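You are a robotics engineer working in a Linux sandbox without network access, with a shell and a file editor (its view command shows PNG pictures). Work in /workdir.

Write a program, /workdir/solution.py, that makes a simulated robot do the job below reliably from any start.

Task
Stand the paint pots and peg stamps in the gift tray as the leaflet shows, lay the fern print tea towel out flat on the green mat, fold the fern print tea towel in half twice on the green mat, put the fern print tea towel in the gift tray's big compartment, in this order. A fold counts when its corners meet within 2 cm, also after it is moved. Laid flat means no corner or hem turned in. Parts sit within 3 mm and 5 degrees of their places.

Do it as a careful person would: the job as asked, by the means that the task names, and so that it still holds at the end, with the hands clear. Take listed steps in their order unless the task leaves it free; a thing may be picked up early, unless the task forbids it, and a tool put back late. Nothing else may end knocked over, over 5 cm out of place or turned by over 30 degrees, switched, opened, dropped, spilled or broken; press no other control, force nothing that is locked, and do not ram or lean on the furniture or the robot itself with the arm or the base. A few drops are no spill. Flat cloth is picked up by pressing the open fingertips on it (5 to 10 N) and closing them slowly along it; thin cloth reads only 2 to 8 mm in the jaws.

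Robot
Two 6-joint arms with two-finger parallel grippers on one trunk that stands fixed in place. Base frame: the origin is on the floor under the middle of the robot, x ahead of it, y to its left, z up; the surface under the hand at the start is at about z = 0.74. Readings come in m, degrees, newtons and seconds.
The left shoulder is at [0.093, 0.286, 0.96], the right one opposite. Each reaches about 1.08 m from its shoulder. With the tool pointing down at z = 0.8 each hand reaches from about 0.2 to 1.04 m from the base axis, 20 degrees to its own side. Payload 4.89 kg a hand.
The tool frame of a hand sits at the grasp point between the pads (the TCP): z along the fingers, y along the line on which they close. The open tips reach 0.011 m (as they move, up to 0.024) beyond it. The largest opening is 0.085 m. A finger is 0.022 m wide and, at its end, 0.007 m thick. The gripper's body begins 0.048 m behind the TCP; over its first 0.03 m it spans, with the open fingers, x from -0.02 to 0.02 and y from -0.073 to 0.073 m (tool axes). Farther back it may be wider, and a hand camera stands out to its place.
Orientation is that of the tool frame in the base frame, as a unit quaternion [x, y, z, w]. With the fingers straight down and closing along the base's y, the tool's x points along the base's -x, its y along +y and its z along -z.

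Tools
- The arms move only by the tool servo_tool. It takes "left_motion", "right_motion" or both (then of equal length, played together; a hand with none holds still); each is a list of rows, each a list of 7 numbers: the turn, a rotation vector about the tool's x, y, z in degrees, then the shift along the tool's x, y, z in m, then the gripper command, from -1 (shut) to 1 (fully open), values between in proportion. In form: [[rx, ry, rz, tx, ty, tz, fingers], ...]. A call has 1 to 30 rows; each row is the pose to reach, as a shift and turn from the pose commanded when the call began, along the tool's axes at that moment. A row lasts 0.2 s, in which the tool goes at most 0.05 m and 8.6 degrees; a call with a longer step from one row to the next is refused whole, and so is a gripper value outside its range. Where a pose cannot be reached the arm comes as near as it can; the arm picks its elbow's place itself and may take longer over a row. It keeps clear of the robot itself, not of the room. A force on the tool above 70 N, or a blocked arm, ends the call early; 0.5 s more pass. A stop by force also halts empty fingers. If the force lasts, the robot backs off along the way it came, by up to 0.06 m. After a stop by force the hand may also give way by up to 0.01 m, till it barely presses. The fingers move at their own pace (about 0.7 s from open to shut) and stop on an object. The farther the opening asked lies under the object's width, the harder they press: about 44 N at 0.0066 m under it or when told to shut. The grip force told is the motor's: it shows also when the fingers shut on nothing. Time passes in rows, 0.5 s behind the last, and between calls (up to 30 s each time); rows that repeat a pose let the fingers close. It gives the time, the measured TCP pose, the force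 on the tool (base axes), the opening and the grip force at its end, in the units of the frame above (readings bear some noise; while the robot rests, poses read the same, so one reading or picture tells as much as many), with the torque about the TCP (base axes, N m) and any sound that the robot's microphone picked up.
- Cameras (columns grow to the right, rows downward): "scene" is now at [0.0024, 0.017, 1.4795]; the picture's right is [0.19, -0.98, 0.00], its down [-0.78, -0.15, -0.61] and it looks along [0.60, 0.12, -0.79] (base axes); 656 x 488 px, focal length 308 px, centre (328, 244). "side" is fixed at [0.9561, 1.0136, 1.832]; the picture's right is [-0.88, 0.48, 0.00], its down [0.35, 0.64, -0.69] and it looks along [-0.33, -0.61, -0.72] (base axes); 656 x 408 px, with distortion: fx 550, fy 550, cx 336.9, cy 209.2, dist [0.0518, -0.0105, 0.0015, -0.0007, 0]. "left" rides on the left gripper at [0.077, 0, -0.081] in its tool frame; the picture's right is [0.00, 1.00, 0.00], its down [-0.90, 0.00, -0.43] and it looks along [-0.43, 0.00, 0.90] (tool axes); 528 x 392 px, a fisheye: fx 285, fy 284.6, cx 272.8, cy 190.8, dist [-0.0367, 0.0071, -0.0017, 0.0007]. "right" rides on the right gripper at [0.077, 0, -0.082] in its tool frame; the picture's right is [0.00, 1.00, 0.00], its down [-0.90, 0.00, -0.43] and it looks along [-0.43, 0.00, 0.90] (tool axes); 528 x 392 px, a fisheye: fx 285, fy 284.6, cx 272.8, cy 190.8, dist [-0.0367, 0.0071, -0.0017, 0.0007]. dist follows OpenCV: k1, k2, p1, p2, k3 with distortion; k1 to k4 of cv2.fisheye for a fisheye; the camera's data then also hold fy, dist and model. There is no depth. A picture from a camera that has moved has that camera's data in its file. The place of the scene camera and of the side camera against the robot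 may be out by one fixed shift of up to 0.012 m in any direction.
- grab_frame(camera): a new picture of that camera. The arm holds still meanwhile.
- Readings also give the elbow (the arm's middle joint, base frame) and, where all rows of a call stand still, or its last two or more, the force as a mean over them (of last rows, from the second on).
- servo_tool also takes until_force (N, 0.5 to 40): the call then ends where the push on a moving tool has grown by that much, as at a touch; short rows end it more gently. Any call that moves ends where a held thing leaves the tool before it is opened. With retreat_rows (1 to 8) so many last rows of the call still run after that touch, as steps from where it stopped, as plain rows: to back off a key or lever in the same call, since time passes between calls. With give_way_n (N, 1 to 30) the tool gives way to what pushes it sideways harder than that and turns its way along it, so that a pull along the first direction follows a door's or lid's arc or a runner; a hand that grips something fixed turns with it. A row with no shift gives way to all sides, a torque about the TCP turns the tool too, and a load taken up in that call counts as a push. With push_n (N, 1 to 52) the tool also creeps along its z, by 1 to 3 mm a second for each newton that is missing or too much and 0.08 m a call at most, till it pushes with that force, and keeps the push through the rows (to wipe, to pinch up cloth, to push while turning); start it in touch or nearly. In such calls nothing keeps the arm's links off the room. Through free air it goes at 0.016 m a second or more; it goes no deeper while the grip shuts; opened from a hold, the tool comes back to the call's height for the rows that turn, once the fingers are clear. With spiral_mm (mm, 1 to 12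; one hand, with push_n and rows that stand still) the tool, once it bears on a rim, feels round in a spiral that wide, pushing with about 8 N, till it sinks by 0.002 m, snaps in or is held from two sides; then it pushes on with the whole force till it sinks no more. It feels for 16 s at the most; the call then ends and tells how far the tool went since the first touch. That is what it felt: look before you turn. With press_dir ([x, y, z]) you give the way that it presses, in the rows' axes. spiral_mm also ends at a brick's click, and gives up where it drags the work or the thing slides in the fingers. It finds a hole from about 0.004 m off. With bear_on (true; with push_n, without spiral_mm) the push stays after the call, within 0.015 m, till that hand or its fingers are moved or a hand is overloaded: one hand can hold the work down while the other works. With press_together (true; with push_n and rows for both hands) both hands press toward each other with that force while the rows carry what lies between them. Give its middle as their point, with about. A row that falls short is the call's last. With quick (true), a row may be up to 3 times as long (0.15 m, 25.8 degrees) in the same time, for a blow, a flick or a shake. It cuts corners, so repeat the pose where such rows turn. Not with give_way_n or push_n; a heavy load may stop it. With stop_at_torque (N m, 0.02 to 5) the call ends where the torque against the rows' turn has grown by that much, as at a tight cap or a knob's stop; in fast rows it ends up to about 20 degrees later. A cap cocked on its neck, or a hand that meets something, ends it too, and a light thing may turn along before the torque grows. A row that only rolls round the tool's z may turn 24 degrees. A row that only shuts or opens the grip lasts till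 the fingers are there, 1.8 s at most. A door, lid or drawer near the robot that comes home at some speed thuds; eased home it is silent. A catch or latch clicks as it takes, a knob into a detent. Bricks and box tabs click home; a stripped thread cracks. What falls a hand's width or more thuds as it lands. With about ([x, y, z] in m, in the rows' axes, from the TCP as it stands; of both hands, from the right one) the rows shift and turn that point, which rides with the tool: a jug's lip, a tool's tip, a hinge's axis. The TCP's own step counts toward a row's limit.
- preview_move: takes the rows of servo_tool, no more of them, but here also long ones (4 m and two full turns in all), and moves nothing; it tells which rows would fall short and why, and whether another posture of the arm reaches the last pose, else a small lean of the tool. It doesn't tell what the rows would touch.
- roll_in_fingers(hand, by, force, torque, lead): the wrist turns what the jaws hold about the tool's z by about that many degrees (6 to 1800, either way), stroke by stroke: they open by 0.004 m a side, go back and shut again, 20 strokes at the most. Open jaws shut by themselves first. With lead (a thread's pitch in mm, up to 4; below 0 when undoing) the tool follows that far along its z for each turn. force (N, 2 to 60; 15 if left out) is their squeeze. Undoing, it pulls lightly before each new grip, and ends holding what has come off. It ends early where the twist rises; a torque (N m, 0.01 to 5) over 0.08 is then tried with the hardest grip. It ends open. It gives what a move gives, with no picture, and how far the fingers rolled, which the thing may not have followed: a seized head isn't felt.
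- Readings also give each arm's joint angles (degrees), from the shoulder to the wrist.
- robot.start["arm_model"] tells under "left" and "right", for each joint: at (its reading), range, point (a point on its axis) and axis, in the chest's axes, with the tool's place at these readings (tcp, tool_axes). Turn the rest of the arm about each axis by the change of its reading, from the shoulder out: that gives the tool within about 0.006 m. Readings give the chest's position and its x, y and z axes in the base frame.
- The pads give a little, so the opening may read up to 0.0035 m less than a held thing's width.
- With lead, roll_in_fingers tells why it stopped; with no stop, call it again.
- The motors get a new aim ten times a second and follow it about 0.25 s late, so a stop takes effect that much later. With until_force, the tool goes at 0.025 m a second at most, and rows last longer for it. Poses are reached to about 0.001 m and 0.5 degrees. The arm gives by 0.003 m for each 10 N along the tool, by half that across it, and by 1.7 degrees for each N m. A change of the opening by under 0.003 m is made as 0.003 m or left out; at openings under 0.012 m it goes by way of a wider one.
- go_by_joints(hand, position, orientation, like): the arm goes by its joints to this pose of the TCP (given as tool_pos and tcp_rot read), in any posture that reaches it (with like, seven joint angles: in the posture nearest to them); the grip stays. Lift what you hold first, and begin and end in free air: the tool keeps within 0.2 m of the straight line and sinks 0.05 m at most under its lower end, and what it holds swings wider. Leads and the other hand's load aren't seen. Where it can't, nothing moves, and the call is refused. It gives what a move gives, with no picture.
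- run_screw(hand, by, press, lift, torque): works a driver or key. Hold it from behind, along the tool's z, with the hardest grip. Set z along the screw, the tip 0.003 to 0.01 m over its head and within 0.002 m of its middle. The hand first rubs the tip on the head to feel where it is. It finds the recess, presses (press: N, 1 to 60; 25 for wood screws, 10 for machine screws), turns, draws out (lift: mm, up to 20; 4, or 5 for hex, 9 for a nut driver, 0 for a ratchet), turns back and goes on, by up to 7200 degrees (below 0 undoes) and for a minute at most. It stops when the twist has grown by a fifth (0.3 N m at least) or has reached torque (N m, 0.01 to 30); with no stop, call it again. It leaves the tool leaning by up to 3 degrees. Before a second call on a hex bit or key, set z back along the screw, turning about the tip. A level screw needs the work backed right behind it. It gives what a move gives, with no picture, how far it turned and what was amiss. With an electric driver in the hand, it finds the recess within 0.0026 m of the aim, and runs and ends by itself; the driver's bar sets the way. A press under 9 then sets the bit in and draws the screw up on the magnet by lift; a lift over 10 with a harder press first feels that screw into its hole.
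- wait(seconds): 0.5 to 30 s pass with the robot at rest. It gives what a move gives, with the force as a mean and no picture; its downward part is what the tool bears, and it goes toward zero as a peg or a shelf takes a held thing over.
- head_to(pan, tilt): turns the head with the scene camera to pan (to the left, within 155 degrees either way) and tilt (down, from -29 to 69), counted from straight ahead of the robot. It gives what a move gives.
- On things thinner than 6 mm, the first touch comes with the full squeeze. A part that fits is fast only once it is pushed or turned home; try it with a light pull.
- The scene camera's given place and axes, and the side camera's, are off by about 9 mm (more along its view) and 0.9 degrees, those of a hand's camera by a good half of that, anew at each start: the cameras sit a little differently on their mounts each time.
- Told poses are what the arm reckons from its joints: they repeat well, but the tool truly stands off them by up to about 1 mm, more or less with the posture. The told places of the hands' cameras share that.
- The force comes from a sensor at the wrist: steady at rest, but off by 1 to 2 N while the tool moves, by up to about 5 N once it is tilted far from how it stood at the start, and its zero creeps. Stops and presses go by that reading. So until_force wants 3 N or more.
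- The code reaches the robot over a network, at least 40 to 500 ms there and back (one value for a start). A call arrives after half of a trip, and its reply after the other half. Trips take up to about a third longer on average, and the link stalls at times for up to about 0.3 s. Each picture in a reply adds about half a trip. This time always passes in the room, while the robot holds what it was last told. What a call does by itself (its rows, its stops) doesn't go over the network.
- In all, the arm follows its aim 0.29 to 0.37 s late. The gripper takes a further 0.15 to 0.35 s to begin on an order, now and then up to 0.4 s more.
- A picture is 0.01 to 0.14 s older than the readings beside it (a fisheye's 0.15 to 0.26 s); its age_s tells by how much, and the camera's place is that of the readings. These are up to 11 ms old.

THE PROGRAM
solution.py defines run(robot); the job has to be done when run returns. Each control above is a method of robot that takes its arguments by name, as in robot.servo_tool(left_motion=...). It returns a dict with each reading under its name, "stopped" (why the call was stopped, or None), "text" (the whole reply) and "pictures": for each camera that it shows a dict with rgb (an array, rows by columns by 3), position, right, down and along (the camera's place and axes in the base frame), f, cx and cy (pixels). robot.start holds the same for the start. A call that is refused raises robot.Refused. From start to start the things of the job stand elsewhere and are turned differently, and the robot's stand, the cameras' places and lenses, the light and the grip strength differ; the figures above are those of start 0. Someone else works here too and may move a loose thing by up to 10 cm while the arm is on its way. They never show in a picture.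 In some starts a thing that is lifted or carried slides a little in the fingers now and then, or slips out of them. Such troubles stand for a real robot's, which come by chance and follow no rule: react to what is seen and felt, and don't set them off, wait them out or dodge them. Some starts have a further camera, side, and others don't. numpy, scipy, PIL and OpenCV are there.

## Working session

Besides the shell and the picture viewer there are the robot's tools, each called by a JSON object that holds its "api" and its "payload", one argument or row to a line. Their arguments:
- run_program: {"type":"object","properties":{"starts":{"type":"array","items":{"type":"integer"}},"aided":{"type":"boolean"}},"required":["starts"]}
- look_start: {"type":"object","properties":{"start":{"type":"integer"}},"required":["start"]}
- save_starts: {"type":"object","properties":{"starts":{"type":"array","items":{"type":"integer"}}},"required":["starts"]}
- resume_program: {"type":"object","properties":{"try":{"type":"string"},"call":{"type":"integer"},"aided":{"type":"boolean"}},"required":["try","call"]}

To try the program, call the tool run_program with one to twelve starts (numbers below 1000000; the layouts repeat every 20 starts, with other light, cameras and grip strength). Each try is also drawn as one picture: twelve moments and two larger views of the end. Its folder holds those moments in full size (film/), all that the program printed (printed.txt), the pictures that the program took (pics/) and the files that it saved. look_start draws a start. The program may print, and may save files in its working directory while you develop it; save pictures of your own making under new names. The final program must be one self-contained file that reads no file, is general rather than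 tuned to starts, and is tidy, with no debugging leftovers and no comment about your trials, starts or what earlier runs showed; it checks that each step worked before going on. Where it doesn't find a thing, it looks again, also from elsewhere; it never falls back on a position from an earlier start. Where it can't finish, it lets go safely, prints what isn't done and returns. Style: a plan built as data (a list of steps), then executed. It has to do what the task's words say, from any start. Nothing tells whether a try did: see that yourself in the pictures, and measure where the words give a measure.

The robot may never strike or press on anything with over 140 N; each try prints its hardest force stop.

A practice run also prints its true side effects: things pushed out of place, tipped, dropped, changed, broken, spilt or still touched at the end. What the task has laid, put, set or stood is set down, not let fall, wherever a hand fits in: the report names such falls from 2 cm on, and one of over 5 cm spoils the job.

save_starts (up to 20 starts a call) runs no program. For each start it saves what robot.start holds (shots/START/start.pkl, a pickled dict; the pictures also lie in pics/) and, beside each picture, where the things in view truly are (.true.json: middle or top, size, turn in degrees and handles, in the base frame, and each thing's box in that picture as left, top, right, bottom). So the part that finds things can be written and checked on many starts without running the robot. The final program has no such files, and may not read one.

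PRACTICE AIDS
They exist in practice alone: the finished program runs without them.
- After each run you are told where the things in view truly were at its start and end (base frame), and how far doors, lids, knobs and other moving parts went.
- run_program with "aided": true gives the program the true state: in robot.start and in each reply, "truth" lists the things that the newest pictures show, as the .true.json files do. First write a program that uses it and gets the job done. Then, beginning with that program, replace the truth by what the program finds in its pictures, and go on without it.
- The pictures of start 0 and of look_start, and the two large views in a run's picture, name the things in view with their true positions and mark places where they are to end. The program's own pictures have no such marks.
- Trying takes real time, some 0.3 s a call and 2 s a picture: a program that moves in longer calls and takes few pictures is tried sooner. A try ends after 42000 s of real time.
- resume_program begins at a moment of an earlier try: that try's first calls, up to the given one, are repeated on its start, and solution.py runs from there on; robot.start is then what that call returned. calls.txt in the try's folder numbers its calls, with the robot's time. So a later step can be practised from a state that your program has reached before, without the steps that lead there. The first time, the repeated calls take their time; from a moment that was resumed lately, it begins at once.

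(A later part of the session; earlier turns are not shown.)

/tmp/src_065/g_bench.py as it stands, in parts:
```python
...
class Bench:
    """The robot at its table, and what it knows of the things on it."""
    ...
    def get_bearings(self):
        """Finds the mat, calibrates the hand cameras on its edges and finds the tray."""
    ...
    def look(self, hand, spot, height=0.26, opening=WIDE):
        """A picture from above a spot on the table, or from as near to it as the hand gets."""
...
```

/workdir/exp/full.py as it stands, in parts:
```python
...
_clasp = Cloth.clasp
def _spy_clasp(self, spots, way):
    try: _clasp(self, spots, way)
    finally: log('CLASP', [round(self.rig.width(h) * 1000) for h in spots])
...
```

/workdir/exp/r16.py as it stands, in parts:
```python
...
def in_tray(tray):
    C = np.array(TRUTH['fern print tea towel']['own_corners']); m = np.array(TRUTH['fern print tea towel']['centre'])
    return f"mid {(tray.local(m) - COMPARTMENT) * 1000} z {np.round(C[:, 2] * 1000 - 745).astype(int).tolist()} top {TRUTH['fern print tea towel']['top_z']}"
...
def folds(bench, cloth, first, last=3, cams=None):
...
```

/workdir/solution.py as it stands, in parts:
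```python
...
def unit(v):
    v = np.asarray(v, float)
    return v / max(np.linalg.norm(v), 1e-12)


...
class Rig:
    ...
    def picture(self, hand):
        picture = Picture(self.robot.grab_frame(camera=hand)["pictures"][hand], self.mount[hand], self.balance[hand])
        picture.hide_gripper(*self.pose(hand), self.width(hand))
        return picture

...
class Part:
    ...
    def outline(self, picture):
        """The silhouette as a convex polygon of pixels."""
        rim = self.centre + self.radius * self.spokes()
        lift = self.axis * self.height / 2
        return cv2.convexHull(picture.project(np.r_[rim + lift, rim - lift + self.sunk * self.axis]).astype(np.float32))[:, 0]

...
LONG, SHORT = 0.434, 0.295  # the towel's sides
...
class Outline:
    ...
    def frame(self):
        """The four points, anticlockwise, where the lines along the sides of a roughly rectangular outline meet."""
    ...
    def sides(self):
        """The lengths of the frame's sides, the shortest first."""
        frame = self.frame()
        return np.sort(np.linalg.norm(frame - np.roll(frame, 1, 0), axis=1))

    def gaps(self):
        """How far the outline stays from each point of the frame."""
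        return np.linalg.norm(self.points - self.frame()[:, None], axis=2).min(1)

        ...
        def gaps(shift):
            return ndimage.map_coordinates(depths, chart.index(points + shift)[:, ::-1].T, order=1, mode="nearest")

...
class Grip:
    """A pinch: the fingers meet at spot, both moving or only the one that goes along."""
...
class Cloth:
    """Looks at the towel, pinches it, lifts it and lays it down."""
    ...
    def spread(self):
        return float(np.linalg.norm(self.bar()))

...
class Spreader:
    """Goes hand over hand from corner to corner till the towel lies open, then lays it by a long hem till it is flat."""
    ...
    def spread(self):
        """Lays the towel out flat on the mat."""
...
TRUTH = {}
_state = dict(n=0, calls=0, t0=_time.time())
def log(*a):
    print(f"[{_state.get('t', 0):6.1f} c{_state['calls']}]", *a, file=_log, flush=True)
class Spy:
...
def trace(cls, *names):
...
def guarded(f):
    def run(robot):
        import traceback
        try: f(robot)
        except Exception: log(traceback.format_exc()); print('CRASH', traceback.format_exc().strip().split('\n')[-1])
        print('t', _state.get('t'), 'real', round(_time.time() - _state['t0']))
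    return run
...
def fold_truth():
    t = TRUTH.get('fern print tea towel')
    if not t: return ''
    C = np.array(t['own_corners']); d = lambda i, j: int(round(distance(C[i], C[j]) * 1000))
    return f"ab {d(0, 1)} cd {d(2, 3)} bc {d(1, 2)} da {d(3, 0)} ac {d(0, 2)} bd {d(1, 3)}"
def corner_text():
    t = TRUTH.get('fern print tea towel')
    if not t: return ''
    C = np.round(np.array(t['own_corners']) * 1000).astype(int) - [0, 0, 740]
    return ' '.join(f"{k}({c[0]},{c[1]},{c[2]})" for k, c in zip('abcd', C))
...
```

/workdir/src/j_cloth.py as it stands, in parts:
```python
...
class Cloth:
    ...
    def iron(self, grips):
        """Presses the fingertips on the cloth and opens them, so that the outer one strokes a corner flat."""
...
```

```bash
cd /workdir; cat src/i_towel.py; cat src/z_dev.py src/z_dev2.py; cat exp/r16.py | head -150
```

```text
# ---------------------------------------------------------------- seeing the towel

LONG, SHORT = 0.434, 0.295  # the towel's sides
PACE = 0.002  # spacing of an outline's points


def is_white(colour):
    red, green, blue = np.moveaxis(colour, -1, 0)
    return (red > 0.88 * green) & (red < 1.14 * green) & (blue > 0.82 * green) & (blue < 1.08 * green)


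def towel_at_tray(picture, tray, mat):
    """The points of the largest white patch in or beside the tray, and how deep each lies inside its edge."""
    chart = Chart(tray.point(COMPARTMENT), 0.3, 0.002)
    colour = chart.view(picture, smooth(picture), TRAY_FLOOR + 0.004)
    in_tray = (np.abs(tray.local(chart.points)) < tray.half + 0.01).all(-1)
    ahead = mat.local(chart.points)[..., 0]
    white = is_white(colour) & (colour[..., 1] > np.percentile(colour[in_tray, 1], 30)) & (in_tray | (np.abs(ahead) < mat.half[0] + 0.02))
    patch = ndimage.binary_fill_holes(closed(largest(opened(white, 2)), 6))
    return chart.points[patch], ndimage.distance_transform_edt(patch)[patch] * chart.cell


def towel_mask(picture, chart, mat):
    """Where a picture shows the towel on a chart of the table top, and where it shows anything at all."""
    colour = chart.view(picture, smooth(picture, 0.6), TABLE)
    seen = chart.view(picture, picture.clear.astype(np.float32), TABLE) > 0.99
    red, green, blue = np.moveaxis(colour, -1, 0)
    on_mat = (np.abs(mat.local(chart.points)) < mat.half - 0.003).all(-1)
    bare = is_mat(colour) & (blue < 0.885 * green)
    level = np.median(green[bare & on_mat & seen]) if (bare & on_mat & seen).any() else 80.0
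    white = is_white(colour) & (green > 0.95 * level)
    teal = (red < 0.9 * green) & (blue > 0.885 * green) & (green > 0.8 * level)
    brown = (red > 1.1 * green) & (red < 1.8 * green) & (blue + 0.36 * red > 1.21 * green) & (blue < 0.9 * green) & (green > 0.6 * level)
    cloth = np.where(on_mat, ~bare & (colour.max(-1) > 0.4 * level), white | teal | brown) & seen
    labels, count = ndimage.label(opened(closed(opened(cloth, 1), 1), 2))
    pieces = 1 + np.flatnonzero(ndimage.sum(white & on_mat, labels, 1 + np.arange(count)) * chart.cell ** 2 > 0.001)
    return ndimage.binary_fill_holes(np.isin(labels, pieces)), seen


def resample(ring):
    """A closed line with its points evenly spaced."""
    ring = np.r_[ring, ring[:1]]
    steps = np.r_[0, np.cumsum(np.linalg.norm(np.diff(ring[:, :2], axis=0), axis=1))]
    marks = np.linspace(0, steps[-1], int(steps[-1] / PACE), endpoint=False)
    return np.stack([np.interp(marks, steps, column) for column in ring.T], -1)


def fit_line(points):
    """Middle, direction (from the first point to the last) and scatter of the line through points."""
    middle = points.mean(0)
    way = np.linalg.svd(points - middle, full_matrices=False)[2][0]
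    way = way * np.sign(way @ (points[-1] - points[0]) + 1e-12)
    return middle, way, float(np.std((points - middle) @ left_of(way)))


def crossing(line, other):
    """Where two lines, each given by a point and a direction, meet."""
    return line[0] + line[1] * ((other[0] - line[0]) @ left_of(other[1])) / (line[1] @ left_of(other[1]))


def signed_depth(mask):
    """How many cells each cell lies inside a mask's edge; below zero outside."""
    depth = ndimage.distance_transform_edt(mask) - ndimage.distance_transform_edt(~mask)
    return depth - 0.5 * np.sign(depth)


class Corner:
    """A bend of the outline: its tip, the ways along both edges, and how unlike a bare corner of the towel it is."""

    def __init__(self, outline, index):
        arcs = [outline.arc(index + way * 4, index + way * 20) for way in (1, -1)]
        (first, ahead, scatter), (second, behind, other_scatter) = (fit_line(arc[:, :2]) for arc in arcs)
        self.angle = (heading(behind) - heading(ahead)) % 360
        self.inward = direction(heading(ahead) + self.angle / 2)
        self.tip = outline.points[index]
        if 25 < self.angle < 155:
            self.tip = crossing((first, ahead), (second, behind))
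        self.height = max(float(np.mean(arc[:, 2])) for arc in arcs)
        self.flaw = (abs(self.angle - 90) / 15 + max(self.height - 0.003, 0) / 0.008 + max(scatter, other_scatter) / 0.002
                     + max(distance(self.tip, outline.points[index]) - 0.004, 0) / 0.005)


class Outline:
    """The towel's outline from above, anticlockwise, with the height of the edge from its shift between views."""

    def __init__(self, pictures, mat, nearer=0.0):
        chart = self.chart = Chart(mat.point([-nearer / 2, 0.0]), mat.half + [0.028 + nearer / 2, 0.07], 0.0012)
        masks, seen = (np.array(layers) for layers in zip(*(towel_mask(p, chart, mat) for p in pictures)))
        self.mask = ndimage.binary_fill_holes(largest(2 * masks.sum(0) >= np.maximum(seen.sum(0), 1)))
        if self.mask.sum() * chart.cell ** 2 < 0.004:
            raise Trouble("the towel isn't to be seen")
        ring = max(cv2.findContours(self.mask.astype(np.uint8), cv2.RETR_EXTERNAL, cv2.CHAIN_APPROX_NONE)[0], key=len)[::-1, 0]
        ring = resample(ndimage.gaussian_filter1d(chart.point(ring), 1.5, axis=0, mode="wrap"))
        tangents = np.roll(ring, -2, 0) - np.roll(ring, 2, 0)
        normals = tangents[:, ::-1] * [1, -1] / np.maximum(np.linalg.norm(tangents, axis=1, keepdims=True), 1e-9)
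        cells = chart.index(ring)[:, ::-1].T
        shifts, slopes, weights = [], [], []
        for picture, mask, clear in zip(pictures, masks, seen):
            shifts.append(ndimage.map_coordinates(signed_depth(mask), cells, order=1, mode="nearest") * chart.cell)
            slopes.append(((ring - picture.place[:2]) * normals).sum(1) / (picture.place[2] - TABLE))
            margin = chart.lookup(ndimage.distance_transform_edt(clear), ring) * chart.cell
            weights.append(margin > np.abs(shifts[-1]) + 0.004)
        shifts, slopes, weights = np.array(shifts), np.array(slopes), np.array(weights) + 1e-6
        shift, slope = (np.average(values, axis=0, weights=weights) for values in (shifts, slopes))
        moments = [ndimage.gaussian_filter1d((weights * (slopes - slope) * values).sum(0), 2, mode="wrap")
                   for values in (shifts - shift, slopes - slope)]
        heights = np.clip(moments[0] / (moments[1] + 0.003), 0, 0.06)
        ring = resample(np.c_[ring + normals * (shift - heights * slope)[:, None], heights])
        self.points, self.heights = ring[:, :2], ring[:, 2]
        self.area = cv2.contourArea(self.points.astype(np.float32))
        self.centre = chart.points[self.mask].mean(0)
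        self.corners = self.find_corners()

    def arc(self, first, last):
        """The points from one index to another, with their heights."""
        indices = np.arange(first, last, 1 if last > first else -1) % len(self.points)
        return np.c_[self.points[indices], self.heights[indices]]

    def find_corners(self):
        """The convex bends, the most corner-like first."""
        ahead, behind = (np.roll(self.points, way, 0) - self.points for way in (-8, 8))
        bend = ahead[:, 0] * behind[:, 1] - ahead[:, 1] * behind[:, 0]
        angles = np.degrees(np.arctan2(bend, (ahead * behind).sum(1))) % 360
        peaks = np.flatnonzero((angles == ndimage.minimum_filter1d(angles, 13, mode="wrap")) & (angles < 150))
        return sorted((Corner(self, index) for index in peaks), key=lambda corner: corner.flaw)

    def frame(self):
        """The four points, anticlockwise, where the lines along the sides of a roughly rectangular outline meet."""
        box = cv2.boxPoints(cv2.minAreaRect(self.points.astype(np.float32))).astype(float)
        box = sorted(box, key=lambda point: heading(point - box.mean(0)))
        lines = []
        for first, last in zip(box, np.roll(box, -1, 0)):
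            along, inward = ((self.points - first) @ way for way in (unit(last - first), left_of(unit(last - first))))
            side = self.points[(np.abs(along / distance(first, last) - 0.5) < 0.42) & (inward < 0.04)]
            lines.append(fit_line(side if len(side) > 10 else np.array([first, last])))
        return np.array([crossing(lines[k - 1], lines[k]) for k in range(4)])

    def sides(self):
        """The lengths of the frame's sides, the shortest first."""
        frame = self.frame()
        return np.sort(np.linalg.norm(frame - np.roll(frame, 1, 0), axis=1))

    def gaps(self):
        """How far the outline stays from each point of the frame."""
        return np.linalg.norm(self.points - self.frame()[:, None], axis=2).min(1)

    def corner_near(self, point):
        return min(self.corners, key=lambda corner: distance(corner.tip, point))

    def shift(self, picture, spot, mat, moved=0.0, most=0.015):
        """How far the outline around a spot is off in a closer picture, beyond a known move; None if it doesn't fit."""
        spot = spot + moved
        chart = Chart(spot, 0.2, 0.001)
        mask, seen = towel_mask(picture, chart, mat)
        points = picture.on_plane(picture.project(at(self.points + moved, TABLE + self.heights)), TABLE)
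        margin = ndimage.distance_transform_edt(np.pad(seen, 1))[1:-1, 1:-1] * chart.cell
        points = points[chart.lookup(margin, points) > 0.012]
        if len(points) < 20 or not mask.any():
            return None
        weights = np.exp(-np.linalg.norm(points - spot, axis=1) / 0.06)
        depths = signed_depth(mask) * chart.cell

        def gaps(shift):
            return ndimage.map_coordinates(depths, chart.index(points + shift)[:, ::-1].T, order=1, mode="nearest")

        shift = least_squares(lambda s: np.r_[weights * gaps(s), 0.1 * s], np.zeros(2), x_scale=0.01, loss="soft_l1", f_scale=0.001).x
        return shift if np.average(np.abs(gaps(shift)), weights=weights) < 0.008 and np.linalg.norm(shift) < most else None


# ======== development hooks
import json as _json, time as _time, pickle as _pickle
np.set_printoptions(precision=1, suppress=True, linewidth=200)
_log = open('log.txt', 'w')
TRUTH = {}
_state = dict(n=0, calls=0, t0=_time.time())
def log(*a):
    print(f"[{_state.get('t', 0):6.1f} c{_state['calls']}]", *a, file=_log, flush=True)
class Spy:
    def __init__(self, robot):
        self._r = robot; self.start = robot.start; self.Refused = robot.Refused; self.note(robot.start)
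    def note(self, rep):
        tr = rep.get('truth') or []
        for t in (tr['things'] if isinstance(tr, dict) else tr): TRUTH[t['name']] = t
        if 't' in rep: _state['t'] = rep['t']
    def __getattr__(self, name):
        f = getattr(self._r, name)
        def call(**k):
            if _state.get('t', 0) > _state.get('cap', 1400): raise RuntimeError('CAPPED')
            rep = f(**k); _state['calls'] += 1; self.note(rep); self.last = rep
            if rep.get('stopped') or 'spiral_mm' in k or 'ound' in rep.get('text', ''):
                hands = [h for h in HANDS if h + '_motion' in k]
                log('   stop:', str(rep.get('stopped')).split('; the commanded')[0].replace('the force on the tool changed by as much as was asked', 'touch')[:300], [l for l in rep['text'].split('\n') if 'ound' in l or 'spiral' in l or 'felt' in l][:2] if not rep.get('stopped') else '',
                    *[(np.round(rep[h + '_tool_pos'], 4).tolist(), rep[h + '_wrist_force'], rep[h + '_grip_width']) for h in hands])
            return rep
        return call
_picture = Rig.picture
def _spy_picture(self, hand):
    p = _picture(self, hand); d = self.robot.last['pictures'][hand]
    _state['n'] += 1; name = f"p{_state['n']:03d}_{hand}"; p.name = name
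    cv2.imwrite(name + '.png', p.rgb[..., ::-1])
    j = {k: (v.tolist() if hasattr(v, 'tolist') else v) for k, v in d.items() if k != 'rgb'}
    j.update(tcp=self.pose(hand)[0].tolist(), tcp_axes=self.pose(hand)[1].tolist(), width=self.width(hand), mount=self.mount[hand].tolist(), balance=self.balance[hand].tolist(), truth=TRUTH)
    _json.dump(j, open(name + '.json', 'w')); log('   pic', name)
    return p
Rig.picture = _spy_picture
def true_of(name):
    for n, t in TRUTH.items():
        if n.split()[0] == name.split()[0] and n.split()[-1] == name.split()[-1]: return t
def show(v):
    if isinstance(v, Part):
        t = true_of(v.name); e = f" err {(v.centre - t['centre']) * 1000} tilt {t['tilt']}" if t else ''
        return f"<{v.name} {'L%d' % heading(v.axis) if v.lying else 'S' if v.axis[2] > 0 else 'UPSIDE'} {np.round(v.centre * 1000)}{e}>"
    if isinstance(v, Picture): return getattr(v, 'name', 'pic')
    if isinstance(v, np.ndarray): return str(v * 1000) if v.ndim == 1 and v.size < 7 else f'arr{v.shape}'
    if isinstance(v, (list, tuple)): return '(' + ', '.join(show(x) for x in v[:8]) + ')'
    if isinstance(v, float): return f'{v:.4g}'
    return str(v)[:100] if isinstance(v, (str, int, bool, np.bool_, type(None), dict)) else type(v).__name__
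def trace(cls, *names):
    for n in names:
        def wrapper(self, *a, _f=getattr(cls, n), _n=n, **k):
            log(_n, show(a))
            try: r = _f(self, *a, **k)
            except Trouble as e: log(_n, 'TROUBLE', e); raise
            if r is not None: log('  ', _n, '->', show(r))
            return r
        setattr(cls, n, wrapper)
def draw_outline(o, pictures, name, marks=()):
    ims = [o.chart.view(p, p.rgb, TABLE) for p in pictures]
    im = np.ascontiguousarray(ims[0][..., ::-1]).copy()
    clear = o.chart.view(pictures[0], pictures[0].clear.astype(np.float32), TABLE) > 0.99
    for p, i in list(zip(pictures, ims))[1:]:
        c = o.chart.view(p, p.clear.astype(np.float32), TABLE) > 0.99
        im[c & ~clear] = i[..., ::-1][c & ~clear]; clear |= c
    im = np.ascontiguousarray(im.transpose(1, 0, 2)[::-1, ::-1]); H, W = im.shape[:2]
    def px(p):
        c = o.chart.index(p); return int(round(W - 1 - c[1])), int(round(H - 1 - c[0]))
    for p, h in zip(o.points, o.heights):
        cv2.circle(im, px(p), 1, (255, 0, 0) if h < 0.004 else (0, 255, 255) if h < 0.008 else (0, 128, 255) if h < 0.015 else (0, 0, 255), -1)
    for c in o.corners:
        if c.flaw < 5:
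            cv2.circle(im, px(c.tip), 3, (255, 0, 255), -1)
            cv2.putText(im, f'{c.flaw:.1f}', px(c.tip - 0.012 * c.inward), 0, 0.5, (255, 255, 255), 1, cv2.LINE_AA)
    t = TRUTH.get('fern print tea towel')
    for k, c in enumerate(t['own_corners'] if t else []):
        cv2.drawMarker(im, px(np.array(c[:2])), (0, 0, 0), cv2.MARKER_TILTED_CROSS, 9, 1)
        cv2.putText(im, f"{'abcd'[k]}{(c[2] - .74) * 1000:.0f}", px(np.array(c[:2]) + [-0.012, 0]), 0, 0.45, (0, 0, 160), 1, cv2.LINE_AA)
    for m in marks: cv2.drawMarker(im, px(m), (0, 0, 255), cv2.MARKER_CROSS, 12, 2)
    cv2.putText(im, f'area {o.area / LONG / SHORT:.2f}', (W - 110, 14), 0, 0.5, (0, 0, 0), 1, cv2.LINE_AA)
    cv2.imwrite(name, im)
def towel_truth():
    t = TRUTH.get('fern print tea towel')
    if not t: return ''
    C = np.array(t['own_corners'])
    return f"T {np.round(C * 1000).astype(int).tolist()} open {t['lies_open']} top {t['top_z']} sides {np.round(np.linalg.norm(C - np.roll(C, -1, 0), axis=1) * 1000).astype(int).tolist()}"
_outline_init = Outline.__init__
def _spy_outline(self, pictures, mat, *a):
    _outline_init(self, pictures, mat, *a); _state['o'] = _state.get('o', 0) + 1; _state['outline'] = self
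    name = f"o{_state['o']:02d}"; draw_outline(self, pictures, name + '.png')
    _json.dump(dict(pics=[p.name for p in pictures], mat=[mat.centre.tolist(), mat.yaw, mat.half.tolist()]), open(name + '.json', 'w'))
    log(name, f'area {self.area / LONG / SHORT:.2f}', [round(c.flaw, 1) for c in self.corners[:4]], np.round(np.array(cv2.minAreaRect(self.points.astype(np.float32))[1]) * 1000), towel_truth())
Outline.__init__ = _spy_outline
trace(Cloth, 'trail', 'lay_out', 'smooth_out', 'put_down')
_shift = Outline.shift
def _spy_shift(self, *a):
    r = _shift(self, *a); log('   shift', None if r is None else r * 1000); return r
Outline.shift = _spy_shift
def nearest_corner(rig, hand):
    t = TRUTH.get('fern print tea towel')
    if not t: return ''
    p, a = rig.pose(hand); C = (np.array(t['own_corners']) - p) @ a * 1000 - [0, 0, 23.5]; k = np.linalg.norm(C, axis=1).argmin()
    return f"{'abcd'[k]} {C[k].round().astype(int).tolist()}"
_pinch = Cloth.pinch
def _spy_pinch(self, grips):
    name = f"o{_state['o']:02d}.png"; im = cv2.imread(name); o = _state['outline']; H, W = im.shape[:2]
    def px(p):
        c = o.chart.index(p); return int(round(W - 1 - c[1])), int(round(H - 1 - c[0]))
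    for hand, grip in grips.items():
        for s in (-1, 1):
            m = grip.start + s * (grip.span / 2 + 0.003) * grip.along
            cv2.line(im, px(m - 0.011 * left_of(grip.along)), px(m + 0.011 * left_of(grip.along)), (0, 160, 0) if hand == 'left' else (160, 0, 160), 3)
    cv2.imwrite(name, im); t = _state['t']
    try: _pinch(self, grips)
    finally:
        if TRUTH: self.rig.picture(sorted(grips)[0])
        for hand, grip in grips.items(): log('pinch', hand, grip.spot * 1000, 'yaw %.0f' % yaw_of(self.rig.aim[hand][1]), 'tilt %.0f' % np.degrees(np.arccos(min(1, -self.rig.aim[hand][1][2, 2]))), 'w', self.rig.width(hand), 'took %.0f' % (_state['t'] - t), nearest_corner(self.rig, hand))
Cloth.pinch = _spy_pinch
_stretch = Cloth.stretch
def _spy_stretch(self, longest):
    d = distance(self.tips('left'), self.tips('right')); _stretch(self, longest)
    log('stretch %.3f -> %.3f of %.3f' % (d, distance(self.tips('left'), self.tips('right')), longest), [self.rig.width(h) for h in HANDS], [nearest_corner(self.rig, h) for h in HANDS] if TRUTH and snap(self.rig) is None else '')
Cloth.stretch = _spy_stretch
_check = Cloth.check
def _spy_check(self, stopped):
    try: _check(self, stopped)
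    except Trouble as e: log('   CHECK', e, {h: (self.rig.width(h), (self.rig.pose(h)[0] * 1000).round().tolist()) for h in self.held}, str(stopped)[:80]); raise
Cloth.check = _spy_check
def guarded(f):
    def run(robot):
        import traceback
        try: f(robot)
        except Exception: log(traceback.format_exc()); print('CRASH', traceback.format_exc().strip().split('\n')[-1])
        print('t', _state.get('t'), 'real', round(_time.time() - _state['t0']))
    return run
def snap(rig, cam='scene', note=None):
    rgb = rig.robot.grab_frame(camera=cam)['pictures'][cam]['rgb']; _state['s'] = _state.get('s', 0) + 1
    cv2.imwrite(f"s{_state['s']:02d}.png", np.ascontiguousarray(rgb[..., ::-1]))
    if note is not None: log(f"s{_state['s']:02d}", note, towel_truth())
def fold_truth():
    t = TRUTH.get('fern print tea towel')
    if not t: return ''
    C = np.array(t['own_corners']); d = lambda i, j: int(round(distance(C[i], C[j]) * 1000))
    return f"ab {d(0, 1)} cd {d(2, 3)} bc {d(1, 2)} da {d(3, 0)} ac {d(0, 2)} bd {d(1, 3)}"
def corner_text():
    t = TRUTH.get('fern print tea towel')
    if not t: return ''
    C = np.round(np.array(t['own_corners']) * 1000).astype(int) - [0, 0, 740]
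    return ' '.join(f"{k}({c[0]},{c[1]},{c[2]})" for k, c in zip('abcd', C))
def spy_swings(*cams):
    _swing, _release = Cloth.swing, Cloth.release
    def note(self, what):
        for cam in cams: snap(self.rig, cam)
        log(f"s{_state['s']:02d}", what, 'tip', (self.tips('left') - TABLE * UP) * 1000, [round(self.rig.width(h) * 1000, 1) for h in HANDS], corner_text())
    def swing(self, *a, **k): _swing(self, *a, **k); note(self, 'swing')
    def release(self, *a, **k): _release(self, *a, **k); note(self, 'release')
    Cloth.swing, Cloth.release = swing, release
def legs(rig, what, hands, cam=None):
    snap(rig, cam or hands[0]); C = np.array(TRUTH['fern print tea towel']['own_corners']); txt = ''
    tips = {h: rig.pose(h)[0] + tip_reach(rig.width(h)) * rig.pose(h)[1][:, 2] for h in hands}
    bar = unit(tips['left'] - tips['right']) if len(hands) > 1 else rig.pose(hands[0])[1][:, 0]
    d = (C - np.mean(list(tips.values()), 0)) * 1000; out = d @ bar; leg = np.linalg.norm(d - np.outer(out, bar), axis=1)
    log(f"s{_state['s']:02d}", what, [round(rig.width(h) * 1000, 1) for h in hands], ' '.join(f"{'abcd'[k]}{leg[k]:.0f}/{out[k]:.0f}" for k in range(4)))
def true_tray(rig):
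    snap(rig, 'scene'); t = TRUTH['gift tray']; return Tray(t['centre'][:2], t['yaw'])
def in_tray(tray):
    C = np.array(TRUTH['fern print tea towel']['own_corners']); m = np.array(TRUTH['fern print tea towel']['centre'])
    return f"mid {(tray.local(m) - COMPARTMENT) * 1000} z {np.round(C[:, 2] * 1000 - 745).astype(int).tolist()} top {TRUTH['fern print tea towel']['top_z']}"
def watch(rig):
    cams = ['scene'] + (['side'] if 'side' in rig.robot.start.get('pictures', {}) else [])
    try: rig.robot.grab_frame(camera='side'); cams = ['side']
    except Exception: cams = ['scene']
    return cams
def folds(bench, cloth, first, last=3, cams=None):
    f = Folder(cloth); bench.tray = true_tray(bench.rig); cloth.look(); log('START', fold_truth(), corner_text())
    spy_swings(*(cams or watch(bench.rig)))
    _clasp = Cloth.clasp
    def clasp(self, *a):
        try: _clasp(self, *a)
        finally:
            for h in HANDS: self.rig.picture(h)
            log('CLASP', [self.rig.width(h) for h in HANDS], [nearest_corner(self.rig, h) for h in HANDS], corner_text())
    Cloth.clasp = clasp
    for step in (f.first, f.second, f.stow)[first:last]:
        try: step()
        except Trouble as e:
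            print(e); log('TROUBLE', e)
            if cloth.held: return
        o = cloth.outline; log('FOLD', fold_truth(), o.sides() * 1000, o.gaps() * 1000, corner_text()); print(fold_truth())
```

```bash
cd /workdir; sed -i 's/^def _spy_clasp(self, spots, way):/def _spy_clasp(self, spots, *a):/; s/    try: _clasp(self, spots, way)/    try: _clasp(self, spots, *a)/' exp/full.py
cat > exp/e1.py <<'EOF'
trace(Spreader, 'hang', 'lay_by_diagonal', 'lay_by_hem', 'lay_flat')
_state['cap'] = 850
def corner_state(o):
    t = TRUTH['fern print tea towel']; C = np.array(t['own_corners']); F = o.frame(); mid = F.mean(0); txt = ''
    for k, c in zip('abcd', C):
        f = F[np.linalg.norm(F - c[:2], axis=1).argmin()]
        txt += f" {k}[{'F' if f[0] > mid[0] else 'N'}{'L' if f[1] > mid[1] else 'R'}] in{(c[:2] - f) @ unit(mid - f) * 1000:.0f} z{c[2] * 1000 - 740:.0f}"
    return txt + f" sides {np.round(np.linalg.norm(C - np.roll(C, -1, 0), axis=1) * 1000).astype(int).tolist()} open {t['lies_open']} top {t['top_z']} | {o.sides() * 1000} {o.gaps() * 1000}"
def iron_all(cloth):
    F = cloth.outline.frame(); mid = F.mean(0)
    for far in (1, -1):
        grips = {}
        for k in range(4):
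            if np.sign(F[k][0] - mid[0]) == far:
                inward = unit(unit(F[k - 1] - F[k]) + unit(F[(k + 1) % 4] - F[k]))
                grips['left' if F[k][1] > mid[1] else 'right'] = Grip(F[k] + 0.055 * inward, inward, inward, centred=True, span=0.012)
        t = _state['t']
        try: cloth.iron(grips)
        except Trouble as e: log('IRON TROUBLE', e)
        for h in grips: cloth.rig.picture(h)
        log('IRONED', far, 'took %.0f' % (_state['t'] - t), corner_text())
    log('AFTER IRON', corner_state(cloth.look()))
def run_(robot):
    bench = Bench(robot); cloth = Cloth(bench); sp = Spreader(cloth); bench.get_bearings()
    real_flat = Spreader.is_flat
    for n in (1, 2):
        def flat(self, o):
            if o.area > 0.85 * LONG * SHORT: log('   flat?', real_flat(self, o), corner_state(o))
            return self.lays >= n and o.area > 0.94 * LONG * SHORT
        Spreader.is_flat = flat
        sp.spread(); log('LAID', n, corner_state(cloth.outline))
        iron_all(cloth)
        print('laid', n, _state['t'], real_flat(sp, cloth.outline))
    folds(bench, cloth, 0, cams=['scene'])
    log('END', in_tray(bench.tray), fold_truth())
run = guarded(lambda robot: run_(Spy(robot)))
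EOF
(cat exp/r16.py; cat exp/e1.py) > exp/res.py; tail -5 exp/r16.py | cut -c1-200; ./build.sh exp/res.py; cat build.sh; python -c "import ast;ast.parse(open('solution.py').read())"; grep -n "def get_bearings" -A22 src/g_bench.py
```

```text
        try: step()
        except Trouble as e:
            print(e); log('TROUBLE', e)
            if cloth.held: return
        o = cloth.outline; log('FOLD', fold_truth(), o.sides() * 1000, o.gaps() * 1000, corner_text()); print(fold_truth())
ATTR? outline min 554
2330 solution.py
#!/bin/bash
# usage: build.sh exp/file.py  (dev build)
cd /workdir; cat src/[a-x]_*.py src/z_dev.py src/z_dev2.py $1 > solution.py; python -m py_compile solution.py && python dev/names.py solution.py && wc -l solution.py
17:    def get_bearings(self):
18-        """Finds the mat, calibrates the hand cameras on its edges and finds the tray."""
19-        rig, views, mat = self.rig, {h: [] for h in HANDS}, None
20-        for ahead, aside in ((0.6, 0.33), (0.75, 0.22), (0.5, 0.22)):
21-            rig.move(rest=1, **{h: ([ahead, SIDE[h] * aside, 1.1], tool(0, -15), WIDE) for h in HANDS})
22-            for hand in HANDS:
23-                views[hand].append(rig.picture(hand))
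24-            mat = sight_mat(views["left"] + views["right"])
25-            if mat is not None and mat.half.min() > 0.16:
26-                break
27-        if mat is None:
28-            raise Trouble("the green mat isn't to be seen")
29-        for back, aside, height, yaw, pitch in ((0.06, 0.2, 0.24, 0, -15), (0.1, 0.22, 0.17, 80, -10), (0.1, 0.22, 0.17, -80, -10)):
30-            rig.move(rest=1, **{h: (at(mat.point([-back, SIDE[h] * aside]), TABLE + height), tool(SIDE[h] * yaw, pitch))
31-                                for h in HANDS})
32-            for hand in HANDS:
33-                views[hand].append(rig.picture(hand))
34-        for hand in HANDS:
35-            rig.balance[hand] = white_balance(views[hand], mat)
36-            for picture in views[hand]:
37-                picture.balance = rig.balance[hand]
38-        self.mat, rig.mount, misfit = calibrate(views, mat)
39-        if misfit > 1.0:
```

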